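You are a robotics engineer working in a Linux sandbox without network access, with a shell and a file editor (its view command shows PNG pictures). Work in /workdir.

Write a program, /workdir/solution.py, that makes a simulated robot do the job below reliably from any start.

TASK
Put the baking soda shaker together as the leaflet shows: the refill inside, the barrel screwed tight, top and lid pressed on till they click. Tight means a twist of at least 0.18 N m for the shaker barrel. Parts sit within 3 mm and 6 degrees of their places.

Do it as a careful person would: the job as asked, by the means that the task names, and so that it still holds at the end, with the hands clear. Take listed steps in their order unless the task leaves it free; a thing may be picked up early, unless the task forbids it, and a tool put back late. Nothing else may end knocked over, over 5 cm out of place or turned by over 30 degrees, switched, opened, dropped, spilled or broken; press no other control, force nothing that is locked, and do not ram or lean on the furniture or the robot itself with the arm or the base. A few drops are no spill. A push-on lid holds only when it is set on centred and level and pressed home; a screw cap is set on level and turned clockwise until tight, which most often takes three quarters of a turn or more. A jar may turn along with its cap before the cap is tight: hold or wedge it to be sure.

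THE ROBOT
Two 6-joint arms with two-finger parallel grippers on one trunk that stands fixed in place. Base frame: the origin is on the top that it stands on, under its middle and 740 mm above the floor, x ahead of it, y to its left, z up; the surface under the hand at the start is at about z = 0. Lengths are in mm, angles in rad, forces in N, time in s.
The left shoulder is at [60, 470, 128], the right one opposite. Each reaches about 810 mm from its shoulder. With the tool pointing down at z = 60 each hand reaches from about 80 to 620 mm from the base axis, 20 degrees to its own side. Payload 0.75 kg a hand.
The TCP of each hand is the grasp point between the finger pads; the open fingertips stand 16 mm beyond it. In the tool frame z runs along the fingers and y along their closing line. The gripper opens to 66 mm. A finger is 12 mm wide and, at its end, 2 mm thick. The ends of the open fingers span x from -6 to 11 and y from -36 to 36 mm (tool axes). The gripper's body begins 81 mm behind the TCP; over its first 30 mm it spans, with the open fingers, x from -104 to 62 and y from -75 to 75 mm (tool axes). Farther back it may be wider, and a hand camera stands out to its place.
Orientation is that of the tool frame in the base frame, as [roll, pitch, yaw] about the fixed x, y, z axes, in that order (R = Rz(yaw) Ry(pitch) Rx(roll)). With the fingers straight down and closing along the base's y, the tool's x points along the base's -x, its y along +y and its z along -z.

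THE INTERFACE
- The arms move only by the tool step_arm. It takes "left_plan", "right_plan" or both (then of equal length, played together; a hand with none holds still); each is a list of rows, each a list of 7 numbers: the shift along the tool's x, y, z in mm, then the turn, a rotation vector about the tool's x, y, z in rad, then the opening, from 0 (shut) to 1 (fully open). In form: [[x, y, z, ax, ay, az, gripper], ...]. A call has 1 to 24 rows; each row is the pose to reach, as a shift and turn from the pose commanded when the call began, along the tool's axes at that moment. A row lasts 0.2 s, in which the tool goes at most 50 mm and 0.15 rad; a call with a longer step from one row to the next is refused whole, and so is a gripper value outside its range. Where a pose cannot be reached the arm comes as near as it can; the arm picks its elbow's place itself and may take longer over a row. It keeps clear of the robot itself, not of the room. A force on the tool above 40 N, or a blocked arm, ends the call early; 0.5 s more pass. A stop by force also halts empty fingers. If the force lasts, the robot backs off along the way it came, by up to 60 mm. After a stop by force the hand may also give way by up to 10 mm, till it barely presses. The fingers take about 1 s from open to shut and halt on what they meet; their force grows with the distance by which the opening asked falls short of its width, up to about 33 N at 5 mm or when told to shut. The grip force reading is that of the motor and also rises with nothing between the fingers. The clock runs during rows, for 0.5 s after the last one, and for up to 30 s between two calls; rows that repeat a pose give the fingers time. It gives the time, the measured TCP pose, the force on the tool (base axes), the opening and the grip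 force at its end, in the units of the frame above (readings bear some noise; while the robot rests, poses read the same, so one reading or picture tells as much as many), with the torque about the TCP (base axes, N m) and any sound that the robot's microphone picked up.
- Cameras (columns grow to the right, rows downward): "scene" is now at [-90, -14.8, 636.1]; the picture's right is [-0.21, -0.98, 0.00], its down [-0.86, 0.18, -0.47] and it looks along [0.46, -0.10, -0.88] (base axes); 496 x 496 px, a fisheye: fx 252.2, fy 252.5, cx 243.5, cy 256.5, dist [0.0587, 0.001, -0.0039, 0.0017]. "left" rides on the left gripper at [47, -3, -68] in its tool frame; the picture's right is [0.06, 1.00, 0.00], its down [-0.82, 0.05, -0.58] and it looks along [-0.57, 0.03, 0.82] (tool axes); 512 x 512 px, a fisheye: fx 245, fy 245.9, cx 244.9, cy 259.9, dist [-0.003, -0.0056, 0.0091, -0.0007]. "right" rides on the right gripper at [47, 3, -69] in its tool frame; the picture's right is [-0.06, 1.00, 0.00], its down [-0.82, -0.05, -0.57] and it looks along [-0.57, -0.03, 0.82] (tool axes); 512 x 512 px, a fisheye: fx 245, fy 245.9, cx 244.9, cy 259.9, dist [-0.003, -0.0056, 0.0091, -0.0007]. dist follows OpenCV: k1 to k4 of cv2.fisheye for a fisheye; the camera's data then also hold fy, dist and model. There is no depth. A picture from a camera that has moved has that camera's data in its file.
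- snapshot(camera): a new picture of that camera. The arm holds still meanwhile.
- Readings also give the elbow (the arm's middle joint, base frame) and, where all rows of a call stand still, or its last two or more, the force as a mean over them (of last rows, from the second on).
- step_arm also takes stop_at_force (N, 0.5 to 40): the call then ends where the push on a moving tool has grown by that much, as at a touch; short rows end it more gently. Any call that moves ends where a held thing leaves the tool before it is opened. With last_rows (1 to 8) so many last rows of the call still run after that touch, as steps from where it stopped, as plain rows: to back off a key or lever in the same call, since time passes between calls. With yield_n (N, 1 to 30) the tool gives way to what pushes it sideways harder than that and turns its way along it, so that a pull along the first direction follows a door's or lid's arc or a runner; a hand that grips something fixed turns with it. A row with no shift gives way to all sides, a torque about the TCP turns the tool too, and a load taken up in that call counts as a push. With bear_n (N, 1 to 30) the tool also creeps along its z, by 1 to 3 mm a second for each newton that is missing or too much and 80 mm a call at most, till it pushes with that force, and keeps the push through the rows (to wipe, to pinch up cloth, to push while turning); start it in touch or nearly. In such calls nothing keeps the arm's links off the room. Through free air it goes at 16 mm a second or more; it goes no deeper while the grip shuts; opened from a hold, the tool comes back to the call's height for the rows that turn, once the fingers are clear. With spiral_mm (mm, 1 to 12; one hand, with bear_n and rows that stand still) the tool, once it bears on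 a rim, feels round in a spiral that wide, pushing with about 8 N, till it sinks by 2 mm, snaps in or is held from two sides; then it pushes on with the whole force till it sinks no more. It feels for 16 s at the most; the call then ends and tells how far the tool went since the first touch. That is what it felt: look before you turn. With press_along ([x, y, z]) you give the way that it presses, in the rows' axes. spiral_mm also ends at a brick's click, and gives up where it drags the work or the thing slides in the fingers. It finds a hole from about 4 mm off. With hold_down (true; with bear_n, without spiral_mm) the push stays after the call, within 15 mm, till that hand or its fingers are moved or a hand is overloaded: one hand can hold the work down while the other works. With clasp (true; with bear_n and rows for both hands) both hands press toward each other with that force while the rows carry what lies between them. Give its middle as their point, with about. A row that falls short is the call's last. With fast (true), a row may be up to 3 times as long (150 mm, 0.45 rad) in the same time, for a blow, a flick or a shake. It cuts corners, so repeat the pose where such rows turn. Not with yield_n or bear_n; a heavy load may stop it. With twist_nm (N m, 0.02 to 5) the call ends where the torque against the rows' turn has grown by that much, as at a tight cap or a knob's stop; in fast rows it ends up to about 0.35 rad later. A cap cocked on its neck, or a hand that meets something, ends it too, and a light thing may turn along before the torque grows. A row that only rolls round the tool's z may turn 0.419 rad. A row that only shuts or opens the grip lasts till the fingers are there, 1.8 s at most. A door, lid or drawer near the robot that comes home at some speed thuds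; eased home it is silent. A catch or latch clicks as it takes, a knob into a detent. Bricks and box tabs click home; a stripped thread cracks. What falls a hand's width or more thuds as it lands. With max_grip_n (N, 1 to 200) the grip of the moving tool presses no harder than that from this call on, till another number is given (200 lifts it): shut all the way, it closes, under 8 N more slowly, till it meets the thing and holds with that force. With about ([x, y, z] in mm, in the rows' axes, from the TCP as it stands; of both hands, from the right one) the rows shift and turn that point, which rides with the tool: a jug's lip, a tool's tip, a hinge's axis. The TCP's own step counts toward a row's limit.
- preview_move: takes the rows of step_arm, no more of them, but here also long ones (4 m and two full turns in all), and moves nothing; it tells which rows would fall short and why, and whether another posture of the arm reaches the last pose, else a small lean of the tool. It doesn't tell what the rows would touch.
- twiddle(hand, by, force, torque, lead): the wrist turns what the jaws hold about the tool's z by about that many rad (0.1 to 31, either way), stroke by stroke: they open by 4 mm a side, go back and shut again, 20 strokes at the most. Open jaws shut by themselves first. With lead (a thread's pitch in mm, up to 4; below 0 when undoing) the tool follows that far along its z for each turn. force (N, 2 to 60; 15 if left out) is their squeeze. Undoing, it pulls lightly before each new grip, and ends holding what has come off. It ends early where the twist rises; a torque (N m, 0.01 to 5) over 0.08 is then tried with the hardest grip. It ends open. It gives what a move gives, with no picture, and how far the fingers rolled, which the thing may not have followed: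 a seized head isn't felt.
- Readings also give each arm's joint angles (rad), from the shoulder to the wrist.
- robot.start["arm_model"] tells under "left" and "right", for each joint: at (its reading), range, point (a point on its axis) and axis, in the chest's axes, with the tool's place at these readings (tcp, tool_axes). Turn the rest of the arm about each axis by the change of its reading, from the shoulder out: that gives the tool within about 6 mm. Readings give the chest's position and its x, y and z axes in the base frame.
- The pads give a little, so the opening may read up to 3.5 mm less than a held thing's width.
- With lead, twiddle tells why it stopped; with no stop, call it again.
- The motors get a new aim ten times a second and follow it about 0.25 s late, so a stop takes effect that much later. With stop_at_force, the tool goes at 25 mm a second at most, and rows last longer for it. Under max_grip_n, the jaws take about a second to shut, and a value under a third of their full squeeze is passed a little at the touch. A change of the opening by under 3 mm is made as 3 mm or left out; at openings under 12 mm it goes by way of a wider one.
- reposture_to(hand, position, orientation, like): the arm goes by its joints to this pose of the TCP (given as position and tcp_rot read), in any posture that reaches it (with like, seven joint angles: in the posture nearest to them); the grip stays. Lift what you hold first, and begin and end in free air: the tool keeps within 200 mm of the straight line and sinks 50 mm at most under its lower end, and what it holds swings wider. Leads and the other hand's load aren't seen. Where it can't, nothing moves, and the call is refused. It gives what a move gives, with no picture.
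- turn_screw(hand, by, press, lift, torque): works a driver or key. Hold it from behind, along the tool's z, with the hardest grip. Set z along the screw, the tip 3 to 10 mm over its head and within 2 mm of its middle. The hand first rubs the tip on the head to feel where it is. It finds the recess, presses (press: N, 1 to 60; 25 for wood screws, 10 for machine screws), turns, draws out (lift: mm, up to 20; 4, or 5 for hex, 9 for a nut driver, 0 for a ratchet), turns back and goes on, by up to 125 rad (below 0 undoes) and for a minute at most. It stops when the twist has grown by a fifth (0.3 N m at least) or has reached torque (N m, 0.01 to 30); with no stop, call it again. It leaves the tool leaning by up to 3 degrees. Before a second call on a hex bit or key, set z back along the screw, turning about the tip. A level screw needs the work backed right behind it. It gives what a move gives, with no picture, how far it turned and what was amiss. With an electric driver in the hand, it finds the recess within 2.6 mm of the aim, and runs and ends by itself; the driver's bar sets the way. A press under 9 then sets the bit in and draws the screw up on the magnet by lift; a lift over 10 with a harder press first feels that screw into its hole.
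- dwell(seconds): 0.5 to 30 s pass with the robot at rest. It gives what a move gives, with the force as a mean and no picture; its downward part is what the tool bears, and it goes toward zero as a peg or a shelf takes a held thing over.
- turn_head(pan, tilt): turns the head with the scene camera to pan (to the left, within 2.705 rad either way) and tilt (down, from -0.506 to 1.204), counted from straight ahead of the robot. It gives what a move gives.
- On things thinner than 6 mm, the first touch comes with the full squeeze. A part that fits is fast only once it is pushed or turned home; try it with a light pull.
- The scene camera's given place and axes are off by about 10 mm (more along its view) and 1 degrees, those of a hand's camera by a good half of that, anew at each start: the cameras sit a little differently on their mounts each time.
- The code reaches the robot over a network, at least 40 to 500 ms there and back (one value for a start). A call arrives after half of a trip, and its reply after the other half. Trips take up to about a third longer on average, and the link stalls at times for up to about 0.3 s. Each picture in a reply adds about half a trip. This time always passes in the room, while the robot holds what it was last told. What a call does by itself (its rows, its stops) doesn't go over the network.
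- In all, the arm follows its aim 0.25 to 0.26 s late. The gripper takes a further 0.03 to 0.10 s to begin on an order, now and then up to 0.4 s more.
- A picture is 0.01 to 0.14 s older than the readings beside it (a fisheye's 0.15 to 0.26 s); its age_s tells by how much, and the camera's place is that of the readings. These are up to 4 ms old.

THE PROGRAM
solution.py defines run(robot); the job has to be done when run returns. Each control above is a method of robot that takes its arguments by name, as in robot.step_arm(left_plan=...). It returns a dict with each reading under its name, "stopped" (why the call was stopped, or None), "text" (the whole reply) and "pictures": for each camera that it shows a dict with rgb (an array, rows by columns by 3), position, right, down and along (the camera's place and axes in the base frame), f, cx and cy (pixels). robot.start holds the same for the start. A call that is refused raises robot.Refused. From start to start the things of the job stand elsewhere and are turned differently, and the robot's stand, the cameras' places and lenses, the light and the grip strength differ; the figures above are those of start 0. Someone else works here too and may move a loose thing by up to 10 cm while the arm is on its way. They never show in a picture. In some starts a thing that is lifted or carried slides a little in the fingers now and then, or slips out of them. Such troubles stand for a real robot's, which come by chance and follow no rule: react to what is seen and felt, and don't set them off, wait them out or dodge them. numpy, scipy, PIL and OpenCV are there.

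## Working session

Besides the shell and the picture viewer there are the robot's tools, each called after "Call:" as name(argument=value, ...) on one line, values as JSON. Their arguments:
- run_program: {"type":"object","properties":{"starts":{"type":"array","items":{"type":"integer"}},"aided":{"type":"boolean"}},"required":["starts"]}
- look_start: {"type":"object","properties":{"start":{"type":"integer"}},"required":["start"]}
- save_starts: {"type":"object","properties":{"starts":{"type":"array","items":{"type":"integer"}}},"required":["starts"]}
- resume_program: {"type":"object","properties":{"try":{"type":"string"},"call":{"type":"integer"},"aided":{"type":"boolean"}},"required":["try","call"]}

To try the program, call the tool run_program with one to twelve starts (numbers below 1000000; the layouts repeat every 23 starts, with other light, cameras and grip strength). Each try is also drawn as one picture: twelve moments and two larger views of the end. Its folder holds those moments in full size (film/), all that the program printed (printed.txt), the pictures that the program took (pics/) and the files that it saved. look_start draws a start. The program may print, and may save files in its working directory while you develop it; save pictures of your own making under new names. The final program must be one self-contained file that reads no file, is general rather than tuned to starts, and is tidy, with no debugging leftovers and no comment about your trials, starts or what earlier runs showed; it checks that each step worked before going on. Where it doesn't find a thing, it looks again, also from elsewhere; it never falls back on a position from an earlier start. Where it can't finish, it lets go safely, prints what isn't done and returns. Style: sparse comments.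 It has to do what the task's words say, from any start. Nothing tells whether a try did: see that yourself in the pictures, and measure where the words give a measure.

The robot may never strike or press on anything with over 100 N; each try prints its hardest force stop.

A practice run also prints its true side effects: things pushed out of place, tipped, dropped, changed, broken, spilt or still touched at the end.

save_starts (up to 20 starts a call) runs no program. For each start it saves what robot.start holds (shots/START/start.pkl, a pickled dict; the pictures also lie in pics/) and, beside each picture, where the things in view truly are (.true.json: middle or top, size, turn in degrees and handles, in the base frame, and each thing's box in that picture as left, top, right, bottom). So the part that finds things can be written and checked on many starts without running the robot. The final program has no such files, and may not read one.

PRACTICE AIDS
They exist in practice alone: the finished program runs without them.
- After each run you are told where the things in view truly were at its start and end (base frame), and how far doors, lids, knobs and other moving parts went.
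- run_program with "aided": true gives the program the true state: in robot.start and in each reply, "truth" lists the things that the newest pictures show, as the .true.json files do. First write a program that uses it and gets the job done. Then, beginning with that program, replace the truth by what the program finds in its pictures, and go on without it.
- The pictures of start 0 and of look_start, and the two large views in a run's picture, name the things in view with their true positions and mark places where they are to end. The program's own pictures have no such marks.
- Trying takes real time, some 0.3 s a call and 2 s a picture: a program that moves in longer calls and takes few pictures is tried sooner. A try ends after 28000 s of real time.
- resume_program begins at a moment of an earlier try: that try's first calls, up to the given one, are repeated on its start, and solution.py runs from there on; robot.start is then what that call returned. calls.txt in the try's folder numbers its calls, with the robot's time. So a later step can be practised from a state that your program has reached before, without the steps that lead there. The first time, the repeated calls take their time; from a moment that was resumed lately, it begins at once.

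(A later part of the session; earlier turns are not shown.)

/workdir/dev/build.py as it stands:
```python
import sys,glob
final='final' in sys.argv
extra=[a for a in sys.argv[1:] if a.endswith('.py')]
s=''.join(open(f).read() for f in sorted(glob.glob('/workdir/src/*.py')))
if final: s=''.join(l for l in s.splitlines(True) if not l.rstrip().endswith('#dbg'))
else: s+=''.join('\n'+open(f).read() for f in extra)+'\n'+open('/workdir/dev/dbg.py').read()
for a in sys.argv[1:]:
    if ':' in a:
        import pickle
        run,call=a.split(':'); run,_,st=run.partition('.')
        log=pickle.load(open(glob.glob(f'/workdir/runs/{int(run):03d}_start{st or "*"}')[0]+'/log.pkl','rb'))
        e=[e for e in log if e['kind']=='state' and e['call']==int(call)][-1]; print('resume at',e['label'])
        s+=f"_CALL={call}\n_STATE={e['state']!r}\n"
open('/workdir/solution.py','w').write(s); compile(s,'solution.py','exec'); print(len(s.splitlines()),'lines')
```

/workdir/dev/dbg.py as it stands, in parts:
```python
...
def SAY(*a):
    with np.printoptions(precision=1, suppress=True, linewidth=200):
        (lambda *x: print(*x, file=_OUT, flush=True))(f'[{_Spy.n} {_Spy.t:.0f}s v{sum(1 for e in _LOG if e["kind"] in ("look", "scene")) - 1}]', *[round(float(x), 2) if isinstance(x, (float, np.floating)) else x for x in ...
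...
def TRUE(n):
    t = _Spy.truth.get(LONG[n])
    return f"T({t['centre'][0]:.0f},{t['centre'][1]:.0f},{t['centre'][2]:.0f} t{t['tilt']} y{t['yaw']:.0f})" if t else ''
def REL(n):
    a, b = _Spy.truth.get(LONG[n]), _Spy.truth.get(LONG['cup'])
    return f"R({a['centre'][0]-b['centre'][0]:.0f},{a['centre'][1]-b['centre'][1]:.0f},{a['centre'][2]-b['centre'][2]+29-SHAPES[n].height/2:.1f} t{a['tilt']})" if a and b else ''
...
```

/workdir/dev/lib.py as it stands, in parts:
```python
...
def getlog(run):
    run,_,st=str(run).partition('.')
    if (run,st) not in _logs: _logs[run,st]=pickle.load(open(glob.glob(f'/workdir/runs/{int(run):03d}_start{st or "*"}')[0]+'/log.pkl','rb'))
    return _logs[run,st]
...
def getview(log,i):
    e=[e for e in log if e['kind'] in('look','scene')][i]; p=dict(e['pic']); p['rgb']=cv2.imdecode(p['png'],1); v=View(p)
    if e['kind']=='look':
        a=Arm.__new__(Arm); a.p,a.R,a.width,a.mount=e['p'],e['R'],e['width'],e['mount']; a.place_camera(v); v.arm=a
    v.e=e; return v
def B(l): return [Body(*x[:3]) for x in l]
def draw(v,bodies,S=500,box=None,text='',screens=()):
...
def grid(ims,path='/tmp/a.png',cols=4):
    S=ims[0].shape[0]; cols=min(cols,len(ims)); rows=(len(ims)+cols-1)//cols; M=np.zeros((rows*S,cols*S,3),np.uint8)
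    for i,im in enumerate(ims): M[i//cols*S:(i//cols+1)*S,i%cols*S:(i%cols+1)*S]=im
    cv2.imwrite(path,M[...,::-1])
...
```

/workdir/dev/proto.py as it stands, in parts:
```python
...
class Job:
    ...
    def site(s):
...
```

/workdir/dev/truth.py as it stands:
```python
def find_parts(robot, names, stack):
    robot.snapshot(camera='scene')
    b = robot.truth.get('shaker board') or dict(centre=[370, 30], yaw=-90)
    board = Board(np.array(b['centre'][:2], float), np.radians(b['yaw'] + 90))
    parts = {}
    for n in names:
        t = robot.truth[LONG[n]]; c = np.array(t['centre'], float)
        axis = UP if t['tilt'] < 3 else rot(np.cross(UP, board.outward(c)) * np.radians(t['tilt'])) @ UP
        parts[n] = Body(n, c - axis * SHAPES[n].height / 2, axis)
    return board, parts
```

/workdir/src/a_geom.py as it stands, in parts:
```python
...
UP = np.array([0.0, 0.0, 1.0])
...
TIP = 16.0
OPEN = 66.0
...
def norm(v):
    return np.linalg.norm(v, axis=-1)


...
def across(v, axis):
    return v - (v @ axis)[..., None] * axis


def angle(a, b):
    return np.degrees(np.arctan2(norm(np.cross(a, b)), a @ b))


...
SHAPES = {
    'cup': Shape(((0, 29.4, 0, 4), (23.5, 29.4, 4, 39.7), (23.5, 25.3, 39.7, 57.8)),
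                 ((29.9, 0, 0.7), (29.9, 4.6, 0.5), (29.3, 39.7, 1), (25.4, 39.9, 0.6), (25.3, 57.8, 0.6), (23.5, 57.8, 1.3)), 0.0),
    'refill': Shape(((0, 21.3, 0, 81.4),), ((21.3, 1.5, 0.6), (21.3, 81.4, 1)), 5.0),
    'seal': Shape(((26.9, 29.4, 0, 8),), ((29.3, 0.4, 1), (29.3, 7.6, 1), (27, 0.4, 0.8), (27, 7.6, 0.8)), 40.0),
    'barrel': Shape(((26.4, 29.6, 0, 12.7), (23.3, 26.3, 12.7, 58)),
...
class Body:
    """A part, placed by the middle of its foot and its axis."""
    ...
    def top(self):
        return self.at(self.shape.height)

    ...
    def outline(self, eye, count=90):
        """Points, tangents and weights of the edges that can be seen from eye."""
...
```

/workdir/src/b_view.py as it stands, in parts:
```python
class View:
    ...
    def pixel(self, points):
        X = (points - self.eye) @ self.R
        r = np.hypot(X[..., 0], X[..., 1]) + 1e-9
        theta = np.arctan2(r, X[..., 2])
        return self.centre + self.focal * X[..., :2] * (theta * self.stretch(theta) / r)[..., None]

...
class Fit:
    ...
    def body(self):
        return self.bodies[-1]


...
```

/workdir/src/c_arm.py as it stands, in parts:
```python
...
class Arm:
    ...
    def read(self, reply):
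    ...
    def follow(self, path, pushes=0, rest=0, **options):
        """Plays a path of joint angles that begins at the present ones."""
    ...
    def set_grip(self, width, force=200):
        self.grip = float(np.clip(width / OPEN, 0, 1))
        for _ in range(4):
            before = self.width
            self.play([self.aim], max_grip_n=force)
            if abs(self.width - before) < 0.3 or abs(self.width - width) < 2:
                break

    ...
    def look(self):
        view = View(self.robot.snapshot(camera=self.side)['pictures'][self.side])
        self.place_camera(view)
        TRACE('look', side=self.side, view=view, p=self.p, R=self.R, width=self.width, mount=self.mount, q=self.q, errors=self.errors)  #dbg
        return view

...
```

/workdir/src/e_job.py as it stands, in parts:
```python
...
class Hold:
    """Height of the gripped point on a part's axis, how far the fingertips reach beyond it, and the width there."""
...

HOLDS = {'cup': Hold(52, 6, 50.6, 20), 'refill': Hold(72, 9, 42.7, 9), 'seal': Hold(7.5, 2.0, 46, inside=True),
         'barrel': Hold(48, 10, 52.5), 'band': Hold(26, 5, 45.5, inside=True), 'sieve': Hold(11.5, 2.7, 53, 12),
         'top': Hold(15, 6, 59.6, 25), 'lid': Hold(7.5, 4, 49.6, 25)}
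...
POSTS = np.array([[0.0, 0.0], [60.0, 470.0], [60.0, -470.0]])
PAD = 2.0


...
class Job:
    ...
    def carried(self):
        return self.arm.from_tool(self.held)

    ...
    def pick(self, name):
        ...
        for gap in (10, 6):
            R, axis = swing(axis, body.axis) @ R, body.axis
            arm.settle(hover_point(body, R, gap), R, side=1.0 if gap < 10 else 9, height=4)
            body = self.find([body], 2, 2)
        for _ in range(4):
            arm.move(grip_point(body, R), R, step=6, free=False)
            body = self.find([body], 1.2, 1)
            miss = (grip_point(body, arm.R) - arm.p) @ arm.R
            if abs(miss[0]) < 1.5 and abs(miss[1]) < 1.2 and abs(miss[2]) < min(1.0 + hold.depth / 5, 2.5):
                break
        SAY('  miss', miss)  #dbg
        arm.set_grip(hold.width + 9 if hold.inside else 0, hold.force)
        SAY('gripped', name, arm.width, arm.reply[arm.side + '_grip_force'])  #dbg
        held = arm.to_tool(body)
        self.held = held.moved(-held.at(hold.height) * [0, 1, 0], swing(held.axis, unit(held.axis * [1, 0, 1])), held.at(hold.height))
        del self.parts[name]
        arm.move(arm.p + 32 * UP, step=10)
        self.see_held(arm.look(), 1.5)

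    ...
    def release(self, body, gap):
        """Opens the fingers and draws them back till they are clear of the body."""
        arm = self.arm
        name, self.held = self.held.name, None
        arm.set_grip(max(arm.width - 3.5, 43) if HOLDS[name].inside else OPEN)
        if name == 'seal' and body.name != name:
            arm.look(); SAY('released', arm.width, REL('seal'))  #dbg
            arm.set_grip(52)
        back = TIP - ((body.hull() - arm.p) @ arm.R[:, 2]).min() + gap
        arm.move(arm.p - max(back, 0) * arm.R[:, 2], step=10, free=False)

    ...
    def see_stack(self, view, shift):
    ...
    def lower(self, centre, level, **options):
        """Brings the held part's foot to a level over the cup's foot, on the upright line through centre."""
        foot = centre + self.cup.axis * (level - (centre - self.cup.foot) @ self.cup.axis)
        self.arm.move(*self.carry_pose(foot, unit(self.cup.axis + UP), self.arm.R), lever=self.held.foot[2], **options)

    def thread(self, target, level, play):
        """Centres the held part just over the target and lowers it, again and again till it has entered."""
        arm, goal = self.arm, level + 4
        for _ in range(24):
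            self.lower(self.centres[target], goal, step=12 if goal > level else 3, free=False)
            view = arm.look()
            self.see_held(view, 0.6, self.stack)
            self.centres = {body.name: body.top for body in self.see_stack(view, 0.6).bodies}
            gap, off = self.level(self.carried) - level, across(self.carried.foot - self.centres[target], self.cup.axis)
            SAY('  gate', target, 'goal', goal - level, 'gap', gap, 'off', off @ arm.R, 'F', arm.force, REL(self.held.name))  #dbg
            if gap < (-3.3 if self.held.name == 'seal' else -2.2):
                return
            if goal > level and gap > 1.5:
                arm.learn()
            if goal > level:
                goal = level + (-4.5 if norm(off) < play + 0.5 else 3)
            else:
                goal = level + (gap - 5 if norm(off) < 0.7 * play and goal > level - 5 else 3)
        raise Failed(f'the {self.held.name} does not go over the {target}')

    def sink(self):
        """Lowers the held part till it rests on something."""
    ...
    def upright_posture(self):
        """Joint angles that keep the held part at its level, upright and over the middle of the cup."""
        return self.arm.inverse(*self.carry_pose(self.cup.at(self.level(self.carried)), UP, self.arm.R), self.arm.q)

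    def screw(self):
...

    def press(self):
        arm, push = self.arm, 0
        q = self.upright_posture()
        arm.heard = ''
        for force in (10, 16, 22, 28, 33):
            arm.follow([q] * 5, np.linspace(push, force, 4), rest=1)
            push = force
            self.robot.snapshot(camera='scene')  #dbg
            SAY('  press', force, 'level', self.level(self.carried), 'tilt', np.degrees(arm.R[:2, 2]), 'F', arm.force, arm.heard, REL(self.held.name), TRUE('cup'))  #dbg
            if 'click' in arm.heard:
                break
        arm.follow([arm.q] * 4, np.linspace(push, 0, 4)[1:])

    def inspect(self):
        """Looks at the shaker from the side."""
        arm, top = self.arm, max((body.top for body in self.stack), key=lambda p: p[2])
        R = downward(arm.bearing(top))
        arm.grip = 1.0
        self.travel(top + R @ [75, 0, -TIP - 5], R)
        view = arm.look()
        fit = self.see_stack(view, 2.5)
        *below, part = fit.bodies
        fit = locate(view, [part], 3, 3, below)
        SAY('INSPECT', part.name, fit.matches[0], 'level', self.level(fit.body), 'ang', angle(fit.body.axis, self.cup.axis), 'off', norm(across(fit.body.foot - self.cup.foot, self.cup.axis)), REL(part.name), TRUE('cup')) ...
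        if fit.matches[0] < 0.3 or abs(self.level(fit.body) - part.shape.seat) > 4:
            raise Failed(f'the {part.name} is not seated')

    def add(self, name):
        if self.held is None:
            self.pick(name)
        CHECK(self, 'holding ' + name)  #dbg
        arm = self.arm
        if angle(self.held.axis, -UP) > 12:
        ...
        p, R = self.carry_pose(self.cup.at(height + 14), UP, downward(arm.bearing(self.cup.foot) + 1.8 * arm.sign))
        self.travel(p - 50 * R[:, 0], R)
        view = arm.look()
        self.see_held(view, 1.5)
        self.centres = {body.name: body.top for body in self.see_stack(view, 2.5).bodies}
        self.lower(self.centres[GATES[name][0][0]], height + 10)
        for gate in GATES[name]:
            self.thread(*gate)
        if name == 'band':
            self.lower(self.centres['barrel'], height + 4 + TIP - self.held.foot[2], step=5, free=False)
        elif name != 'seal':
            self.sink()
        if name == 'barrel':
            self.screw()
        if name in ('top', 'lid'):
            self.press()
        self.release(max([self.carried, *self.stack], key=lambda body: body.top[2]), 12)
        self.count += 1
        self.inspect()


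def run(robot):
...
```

```bash
cd /workdir; python3 - <<'E'
p='src/e_job.py'; s=open(p).read()
s=s.replace("'seal': Hold(7.5, 2.0, 46, inside=True)","'seal': Hold(8, 3, 46.3, inside=True)")
s=s.replace("'band': Hold(26, 5, 45.5, inside=True)","'band': Hold(28, 4.5, 47.8, inside=True)")
s=s.replace("arm.set_grip(hold.width + 9 if hold.inside else 0, hold.force)","arm.set_grip(hold.width + 3 if hold.inside else 0, hold.force)")
s=s.replace("arm.set_grip(max(arm.width - 3.5, 43) if HOLDS[name].inside else OPEN)","arm.set_grip(HOLDS[name].width - 3.1 if HOLDS[name].inside else OPEN)")
s=s.replace("            arm.set_grip(52)\n","            arm.set_grip(47)\n")
s=s.replace("min(1.0 + hold.depth / 5, 2.5)","min(0.5 + hold.depth / 4, 2.5)")
open(p,'w').write(s)
E
python3 dev/build.py dev/truth.py 19:139
```

```text
resume at seal
1192 lines
```

Call:
resume_program(try="019_start19", call=139, aided=true)

```text
start 19: the program ran to its end; ended at 272 s after 49 calls; force stops 1, the hardest at 53 N; side effects: sh seal is still touched; picture: runs/031_start19/film.png
truly, at the start (base frame, mm): shaker cup middle [254.0, 125.0, 38.0], turned 15.0 degrees; baking soda refill middle [256.0, 251.0, 50.0], turned 135.0 degrees; shaker seal middle [306.0, 396.0, 13.0], turned -92.0 degrees; grip band middle [280.0, 0.0, 23.0], turned -22.0 degrees; lump sieve middle [197.0, -228.0, 17.0], turned 31.0 degrees; shaker barrel middle [218.0, 374.0, 38.0], turned -32.0 degrees; sprinkler top middle [298.0, -173.0, 25.0], turned 11.0 degrees; shaker lid middle [109.0, 76.0, 6.0], turned -167.0 degrees; shaker board middle [357.0, 84.0, 5.0], turned -92.0 degrees; shaker leaflet middle [677.0, 80.0, 133.0], turned -90.0 degrees
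truly, at the end (base frame, mm): shaker cup middle [222.0, -10.0, 38.0], turned 8.0 degrees; baking soda refill middle [222.0, -9.0, 55.0], turned -143.0 degrees; shaker seal middle [224.0, 372.0, 69.0], turned 19.0 degrees; grip band middle [375.0, 124.0, 23.0], turned -6.0 degrees; lump sieve middle [197.0, -228.0, 17.0], turned 31.0 degrees; shaker barrel middle [225.0, 370.0, 38.0], turned -32.0 degrees; sprinkler top middle [298.0, -173.0, 25.0], turned 11.0 degrees; shaker lid middle [109.0, 76.0, 6.0], turned -167.0 degrees; shaker board middle [357.0, 84.0, 5.0], turned -92.0 degrees
^^^^^^
  File "solution.py", line 825, in pick
    arm.move(grip_point(body, R), R, step=6, free=False)
    ~~~~~~~~^^^^^^^^^^^^^^^^^^^^^^^^^^^^^^^^^^^^^^^^^^^^
  File "solution.py", line 547, in move
    raise Failed(f'the {self.side} hand was stopped')
<run_path>.Failed: the left hand was stopped

real 103 cpu 8
```

```bash
cd /workdir; cat runs/031*/say.txt | grep -v -E "  (held|stack) " | cut -c1-240
```

```text
[139 0s v-1] CHECK seal
[139 0s v-1] grip plan seal left room 29.16 lean 0.0 q [ 0.3 -0.1  2.4 -0.1  0.9 -2.2]
[139 0s v-1] travel left [304.4 394.8  68. ] room 27.2 z 117.61 23
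[142 207s v0]   find seal 0.7 moved [ 7.5 -0.7  1.5] ang 2.22 tool [ 8.1  4.8 58. ] T(306,396,13 t0 y-92)
[144 209s v1]   find seal 0.64 moved [0.5 0.2 0.5] ang 0.19 tool [ 3.5 -1.7 35.3] T(306,396,13 t0 y-92)
[147 212s v2]   find seal 0.67 moved [-0.2  0.2 -0.5] ang 0.83 tool [ 1.7 -1.2 30.6] T(306,396,13 t0 y-92)
[149 213s v3]   find seal 0.79 moved [ 0.6 -0.1  0.4] ang 0.45 tool [ 1.4 -1.1 22.8] T(306,396,13 t0 y-92)
[151 215s v4]   find seal 0.77 moved [-0.2  0.  -0.2] ang 0.07 tool [ 0.7 -0.5 21.3] T(306,396,13 t0 y-92)
[151 215s v4]   miss [-1.1 -0.6  0.3]
[153 217s v4] gripped seal 46.5 0.1
[155 219s v5] CHECK holding seal
[155 219s v5] travel left [266.9  16.5 128.5] room 34.63 z 150.0 46
[163 237s v7]   gate refill goal 4 gap 2.49 off [-4.8  0.9 -0.1] F [  3.7 -10.1   2.2] R(3,4,84.0 t2)
[165 239s v8]   gate refill goal 3 gap 3.88 off [ 0.5 -0.4  0. ] F [-0.5  1.2 -1.6] R(0,1,84.0 t1)
[167 241s v9]   gate refill goal -4.5 gap -5.28 off [-0.7  0.5 -0. ] F [ 3.3 -6.7  2.2] R(0,2,76.0 t1)
[169 243s v10]   gate cup goal 4 gap 2.29 off [-1.   0.8 -0. ] F [-0.8  0.6  3.7] R(0,1,59.0 t1)
[171 245s v11]   gate cup goal -4.5 gap -5.66 off [-0.3  0.  -0. ] F [-2.2  6.6  6.1] R(0,1,54.0 t4)
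[173 246s v12] released 42.8 R(0,1,53.0 t4)
[175 250s v12] travel left [197.5  61.9 116.4] room 38.45 z 150.0 27
[180 260s v13] INSPECT seal 0.44 level 40.0 ang 2.8 off 0.86 R(-26,73,85.0 t3) T(222,-10,38 t0 y8)
[180 260s v13] CHECK barrel
[180 260s v13] grip plan barrel left room 63.88 lean 0.0 q [ 0.6 -0.4  2.6 -0.1  1.  -0. ]
[180 260s v13] travel left [218. 374. 118.] room 34.77 z 116.21 12
[183 265s v14]   find barrel 0.72 moved [5.5 1.2 1.7] ang 0.22 tool [ -8.9   3.4 107.3] T(218,374,38 t0 y-32)
[185 268s v15]   find barrel 0.55 moved [ 0.4 -0.2  0.3] ang 0.3 tool [-1.1  0.6 83.2] T(218,374,38 t0 y-32)
[187 269s v16]   find barrel 0.66 moved [ 0.4 -0.5  0.5] ang 0.35 tool [-0.6  0.3 80.1] T(218,374,38 t0 y-32)
[188 272s v16]   < step_arm ['stopped in row 5 (left hand): the force on the tool passed its limit at 53 N (the readings are from after the stop); the commanded pose is now the measured one']
[188 272s v16] FAILED barrel the left hand was stopped
[188 272s v16] Traceback (most recent call last):
  File "solution.py", line 1187, in run
    try: _run(_Spy(robot))
         ~~~~^^^^^^^^^^^^^
  File "solution.py", line 1098, in run
    job.set_cup() if name == 'cup' else job.add(name)
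                                        ~~~~~~~^^^^^^
  File "solution.py", line 1056, in add
    self.pick(name)
    ~~~~~~~~~^^^^^^
  File "solution.py", line 825, in pick
    arm.move(grip_point(body, R), R, step=6, free=False)
    ~~~~~~~~^^^^^^^^^^^^^^^^^^^^^^^^^^^^^^^^^^^^^^^^^^^^
  File "solution.py", line 547, in move
    raise Failed(f'the {self.side} hand was stopped')
<run_path>.Failed: the left hand was stopped
```

```bash
cd /workdir; python3 - <<'E'
import sys; sys.path.insert(0,'/workdir/dev')
from lib import *
log=getlog(19); ims=[]
fits=[e for e in log if e['kind']=='fit' and e['bodies'][0][0]=='cup' and len(e['bodies'])==1]
rows=[]
for e in fits:
    v=getview(log,e['index']); b=B(e['bodies'])[0]
    d=v.eye-b.top; rows.append((angle(d,b.axis),norm(d),e['index']))
print([(round(a),round(d),i) for a,d,i in rows])
for a,d,i in sorted(rows,reverse=True)[:3]:
    v=getview(log,i); b=B([e for e in fits if e['index']==i][-1]['bodies'])
    P=v.pixel(b[0].outline(v.eye)[0]); mid=(P.min(0)+P.max(0))/2; h=int((P.max(0)-P.min(0)).max()/2+6)
    ims.append(draw(v,[],620,(int(mid[0])-h,int(mid[1])-h,2*h),str(i)))
log=getlog(31)
for i in (10,11,12):
    ims.append(draw(getview(log,i),[],620,(160,110,170),str(i)))
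grid(ims,cols=3)
E
```

```text
[(12, 137, 6), (32, 117, 7), (25, 111, 8), (30, 96, 9), (30, 96, 10), (30, 96, 11), (30, 96, 12), (30, 148, 13), (49, 153, 14), (29, 111, 15), (54, 161, 16), (42, 164, 17), (41, 161, 18), (30, 186, 19), (24, 120, 20), (43, 151, 21), (25, 142, 22), (48, 157, 23), (32, 114, 24), (52, 162, 25), (42, 155, 26), (40, 162, 27), (29, 187, 28), (20, 119, 29), (41, 149, 30), (3, 167, 36), (18, 163, 37), (18, 163, 38), (18, 159, 39)]
```

View /tmp/a.png

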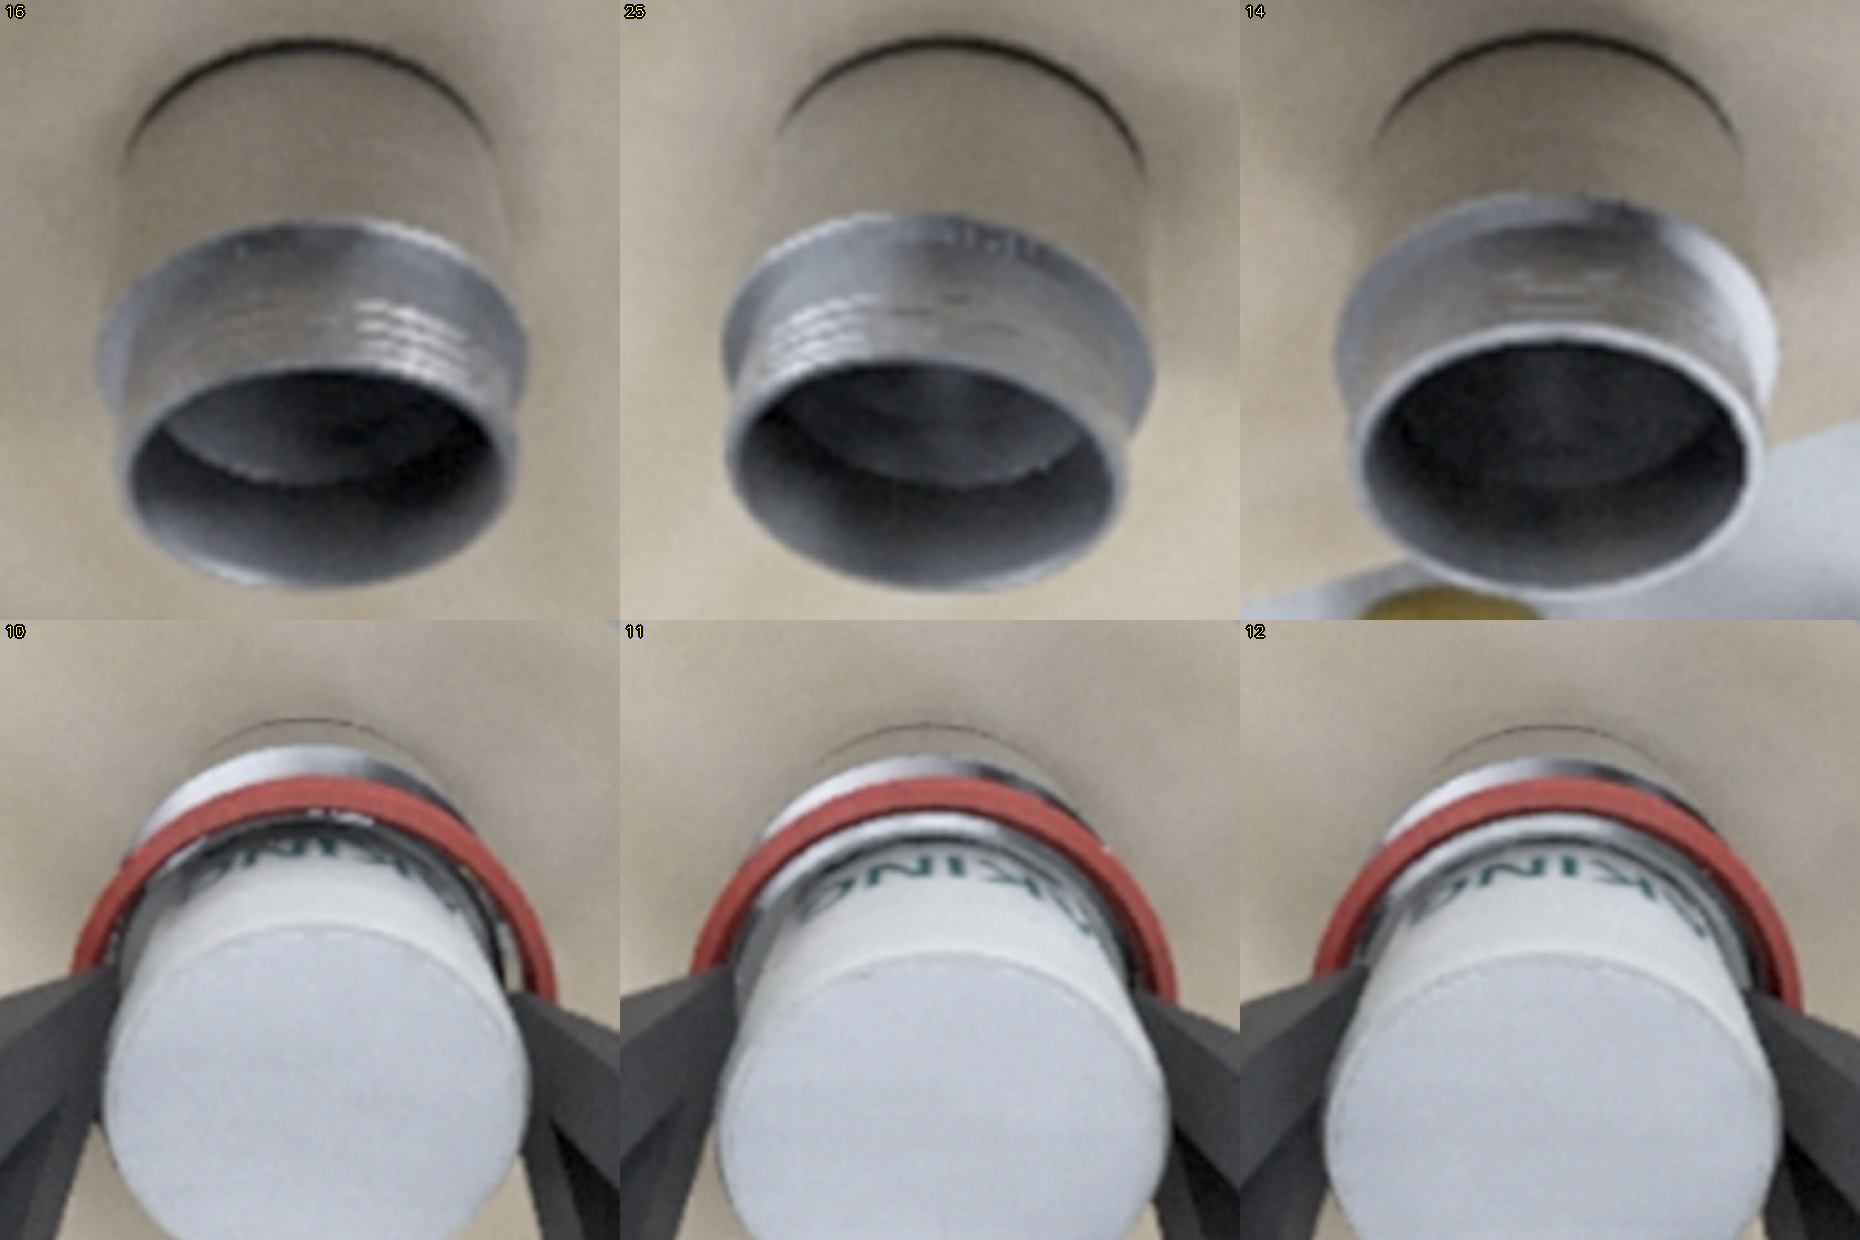

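```bash
cd /workdir; cat > dev/e8.py <<'E'
def run(robot):
    def st(rows, **k):
        r = robot.step_arm(left_plan=rows, **k)
        SAY(np.array(rows[-1]), k, 'w', r['left_width'], 'g', r['left_grip_force'], 'p', r['left_position'], r['left_ft_force'], TRUE('seal'), TRUE('cup'), TRUE('refill'))
        robot.snapshot(camera='left')
    g = 43.2/66
    st([[0,0,-5,0,0,0,g]]*3)
    st([[0,0,-4,0,0,0,g]]*3)
    st([[0,0,-4,0,0,0,g]]*3)
    st([[0,0,-4,0,0,0,g]]*3)
    g = 53.5/66
    st([[0,0,0,0,0,0,g]]*3)
    st([[0,0,8,0,0,0,g]]*3)
    for i in range(10): st([[0,0,3,0,0,0,g]]*3)
E
python3 dev/build.py dev/e8.py
```

```text
1194 lines
```

Call:
resume_program(try="031_start19", call=173, aided=true)

```text
start 19: the program ran to its end; ended at 275 s after 32 calls; force stops 0; side effects: sh seal is still touched; picture: runs/032_start19/film.png
truly, at the start (base frame, mm): shaker cup middle [254.0, 125.0, 38.0], turned 15.0 degrees; baking soda refill middle [256.0, 251.0, 50.0], turned 135.0 degrees; shaker seal middle [306.0, 396.0, 13.0], turned -92.0 degrees; grip band middle [280.0, 0.0, 23.0], turned -22.0 degrees; lump sieve middle [197.0, -228.0, 17.0], turned 31.0 degrees; shaker barrel middle [218.0, 374.0, 38.0], turned -32.0 degrees; sprinkler top middle [298.0, -173.0, 25.0], turned 11.0 degrees; shaker lid middle [109.0, 76.0, 6.0], turned -167.0 degrees; shaker board middle [357.0, 84.0, 5.0], turned -92.0 degrees; shaker leaflet middle [677.0, 80.0, 133.0], turned -90.0 degrees
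truly, at the end (base frame, mm): shaker cup middle [222.0, -11.0, 38.0], turned 8.0 degrees; baking soda refill middle [221.0, -10.0, 55.0], turned -141.0 degrees; shaker seal middle [222.0, -12.0, 54.0], turned 82.0 degrees; grip band middle [375.0, 124.0, 23.0], turned -6.0 degrees; lump sieve middle [197.0, -228.0, 17.0], turned 31.0 degrees; shaker barrel middle [218.0, 374.0, 38.0], turned -32.0 degrees; sprinkler top middle [298.0, -173.0, 25.0], turned 11.0 degrees; shaker lid middle [109.0, 76.0, 6.0], turned -167.0 degrees; shaker board middle [357.0, 84.0, 5.0], turned -92.0 degrees
real 55 cpu 0
```

```bash
cd /workdir; cat runs/032*/say.txt | cut -c1-240
```

```text
[1 248s v-1] [ 0.   0.  -5.   0.   0.   0.   0.7] {} w 42.8 g 1.4 p [231.1, -2.5, 82.7] [-3.5, 11.2, -1.9] T(222,-9,66 t4 y82) T(222,-10,38 t0 y8) T(222,-9,55 t0 y-142)
[3 250s v-1] [ 0.   0.  -4.   0.   0.   0.   0.7] {} w 42.8 g 1.4 p [231.2, -2.8, 85.1] [-3.9, 13.1, -2.8] T(222,-9,66 t4 y82) T(222,-10,38 t0 y8) T(222,-9,57 t1 y-142)
[5 252s v-1] [ 0.   0.  -4.   0.   0.   0.   0.7] {} w 42.8 g 1.0 p [231.1, -2.9, 87.6] [-4.1, 10.1, -3.3] T(222,-9,66 t4 y82) T(222,-10,38 t0 y8) T(222,-9,59 t1 y-142)
[7 253s v-1] [ 0.   0.  -4.   0.   0.   0.   0.7] {} w 42.8 g 1.3 p [231.0, -2.7, 90.7] [-1.7, 8.2, -4.1] T(222,-9,66 t4 y82) T(222,-10,38 t0 y8) T(222,-9,61 t1 y-141)
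[9 255s v-1] [0.  0.  0.  0.  0.  0.  0.8] {} w 53.9 g 0.1 p [231.0, -2.9, 90.9] [-1.8, 2.5, -0.1] T(222,-9,66 t4 y82) T(222,-10,38 t0 y8) T(221,-9,55 t0 y-141)
[11 257s v-1] [0.  0.  8.  0.  0.  0.  0.8] {} w 53.6 g 0.1 p [231.1, -3.4, 85.8] [3.6, -8.5, 5.5] T(222,-9,66 t4 y82) T(222,-10,38 t0 y8) T(221,-9,55 t0 y-141)
[13 259s v-1] [0.  0.  3.  0.  0.  0.  0.8] {} w 53.6 g 0.1 p [231.2, -3.6, 85.5] [1.7, -3.1, 6.7] T(222,-10,66 t4 y82) T(222,-10,38 t0 y8) T(221,-9,55 t0 y-141)
[15 260s v-1] [0.  0.  3.  0.  0.  0.  0.8] {} w 53.6 g 0.0 p [231.2, -4.0, 84.6] [4.0, -8.3, 9.6] T(222,-10,65 t2 y82) T(222,-10,38 t0 y8) T(221,-9,55 t0 y-141)
[17 262s v-1] [0.  0.  3.  0.  0.  0.  0.8] {} w 53.6 g 0.0 p [231.4, -4.7, 83.4] [2.7, -6.6, 11.4] T(222,-11,64 t0 y82) T(222,-10,38 t0 y8) T(221,-9,55 t0 y-141)
[19 264s v-1] [0.  0.  3.  0.  0.  0.  0.8] {} w 53.6 g 0.1 p [231.4, -4.8, 83.3] [2.9, -4.6, 13.6] T(222,-11,64 t1 y82) T(222,-10,38 t0 y8) T(221,-9,55 t0 y-141)
[21 265s v-1] [0.  0.  3.  0.  0.  0.  0.8] {} w 53.6 g 0.0 p [231.4, -4.8, 83.1] [2.5, -6.6, 15.1] T(222,-11,64 t1 y82) T(222,-10,38 t0 y8) T(221,-9,55 t0 y-141)
[23 267s v-1] [0.  0.  3.  0.  0.  0.  0.8] {} w 53.6 g 0.1 p [231.3, -4.7, 82.0] [1.8, -4.8, 14.7] T(222,-11,63 t1 y82) T(222,-10,38 t0 y8) T(221,-10,55 t0 y-141)
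[25 269s v-1] [0.  0.  3.  0.  0.  0.  0.8] {} w 53.6 g 0.1 p [231.1, -4.9, 80.5] [1.3, -1.7, 16.1] T(222,-11,61 t1 y82) T(222,-11,38 t0 y8) T(221,-10,55 t0 y-141)
[27 271s v-1] [0.  0.  3.  0.  0.  0.  0.8] {} w 53.6 g 0.0 p [231.0, -5.0, 77.7] [0.8, -2.0, 16.1] T(222,-12,58 t1 y82) T(222,-11,38 t0 y8) T(221,-10,55 t0 y-141)
[29 272s v-1] [0.  0.  3.  0.  0.  0.  0.8] {} w 53.6 g 0.1 p [231.0, -5.0, 74.6] [1.0, -2.6, 15.1] T(222,-12,56 t1 y82) T(222,-11,38 t0 y8) T(221,-10,55 t0 y-141)
[31 274s v-1] [0.  0.  3.  0.  0.  0.  0.8] {} w 53.6 g 0.1 p [230.8, -5.1, 72.8] [-0.1, -1.8, 18.4] T(222,-12,54 t1 y82) T(222,-11,38 t0 y8) T(221,-10,55 t0 y-141)
```

```bash
cd /workdir
python3 - <<'E'
p='src/e_job.py'; s=open(p).read()
a=s.index("    def press(self):"); b=s.index("    def inspect(self):")
s=s[:a]+'''    def press(self):
        """Pushes straight down, harder whenever the part stalls, till it clicks or bottoms on its seat."""
        arm, seat, push, moved = self.arm, self.held.shape.seat, 0, False
        arm.heard = ''
        while push < 30 and 'click' not in arm.heard:
            level, q = self.level(self.carried), self.upright_posture()
            pushes = np.linspace(push, push + (0 if moved else 5), 4)
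            arm.follow([q] * 5, pushes, rest=1)
            push, moved = pushes[-1], self.level(self.carried) < level - 1.5
            self.robot.snapshot(camera='scene')  #dbg
            SAY('  press', push, 'level', self.level(self.carried), 'tilt', np.degrees(arm.R[:2, 2]), 'F', arm.force, arm.heard, REL(self.held.name), TRUE('cup'))  #dbg
            if self.held.name not in CLICKING and not moved and push > 5 and self.level(self.carried) < seat + 1:
                break
        arm.follow([arm.q] * 5, np.linspace(push, 0, 5)[1:])

    def press_ring(self, name, level):
        """Pushes a ring that sits at a level down to its seat, with the fingertips on its top."""
        arm, shape = self.arm, SHAPES[name]
        self.held = Body(name, np.array([PAD, 0, TIP + shape.height]), -UP)
        self.lower(self.cup.foot, level + 6, step=6, free=False)
        arm.set_grip(shape.tubes[0][0] + shape.radius - 2.2)
        for _ in range(8):
            self.see_stack(arm.look(), 0.6)
            off = across(self.carried.foot - self.cup.foot, self.cup.axis)
            SAY('  ring', self.level(self.carried), off @ arm.R, REL(name))  #dbg
            if norm(off) < 0.9 and self.level(self.carried) < level + 5:
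                break
            self.lower(self.cup.foot, level + 3)
        self.lower(self.cup.foot, level - 2, step=3, free=False)
        self.press()

'''+s[b:]
s=s.replace("""        if name == 'band':
            self.lower(self.centres['barrel'], height + 4 + TIP - self.held.foot[2], step=5, free=False)
        elif name != 'seal':
            self.sink()
        if name == 'barrel':
            self.screw()
        if name in ('top', 'lid'):
            self.press()
""","""        self.sink()
        if HOLDS[name].inside:
            level = self.level(self.carried)
            arm.set_grip(HOLDS[name].width - 2)
            self.press_ring(name, level)
        elif name == 'barrel':
            self.screw()
        elif name != 'refill':
            self.press()
""")
s=s.replace("""        name, self.held = self.held.name, None
        arm.set_grip(HOLDS[name].width - 3.1 if HOLDS[name].inside else OPEN)
        if name == 'seal' and body.name != name:
            arm.look(); SAY('released', arm.width, REL('seal'))  #dbg
            arm.set_grip(47)
""","""        hold, self.held = HOLDS[self.held.name], None
        arm.set_grip(hold.opening if hold.inside and arm.width < hold.width + 3 else OPEN)
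""")
s=s.replace("if gap < (-3.3 if self.held.name == 'seal' else -2.2):","if gap < -2.2:")
s=s.replace("PAD = 2.0\n","CLICKING = ('top', 'lid')\nPAD = 2.0\n")
open(p,'w').write(s)
E
python3 dev/build.py dev/truth.py 31:155
```

```text
resume at holding seal
1209 lines
```

Call:
resume_program(try="031_start19", call=155, aided=true)

```text
start 19: the program ran to its end; ended at 758 s after 387 calls; force stops 0; side effects: none; picture: runs/033_start19/film.png
truly, at the start (base frame, mm): shaker cup middle [254.0, 125.0, 38.0], turned 15.0 degrees; baking soda refill middle [256.0, 251.0, 50.0], turned 135.0 degrees; shaker seal middle [306.0, 396.0, 13.0], turned -92.0 degrees; grip band middle [280.0, 0.0, 23.0], turned -22.0 degrees; lump sieve middle [197.0, -228.0, 17.0], turned 31.0 degrees; shaker barrel middle [218.0, 374.0, 38.0], turned -32.0 degrees; sprinkler top middle [298.0, -173.0, 25.0], turned 11.0 degrees; shaker lid middle [109.0, 76.0, 6.0], turned -167.0 degrees; shaker board middle [357.0, 84.0, 5.0], turned -92.0 degrees; shaker leaflet middle [677.0, 80.0, 133.0], turned -90.0 degrees
truly, at the end (base frame, mm): shaker cup middle [224.0, -8.0, 38.0], turned 146.0 degrees; shaker seal middle [223.0, -7.0, 53.0], turned -147.0 degrees; grip band middle [224.0, -8.0, 84.0], turned 76.0 degrees; shaker barrel middle [224.0, -7.0, 86.0], turned 165.0 degrees; sprinkler top middle [224.0, -7.0, 119.0], turned -70.0 degrees; shaker lid middle [224.0, -7.0, 133.0], turned -157.0 degrees
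real 1040 cpu 48
```

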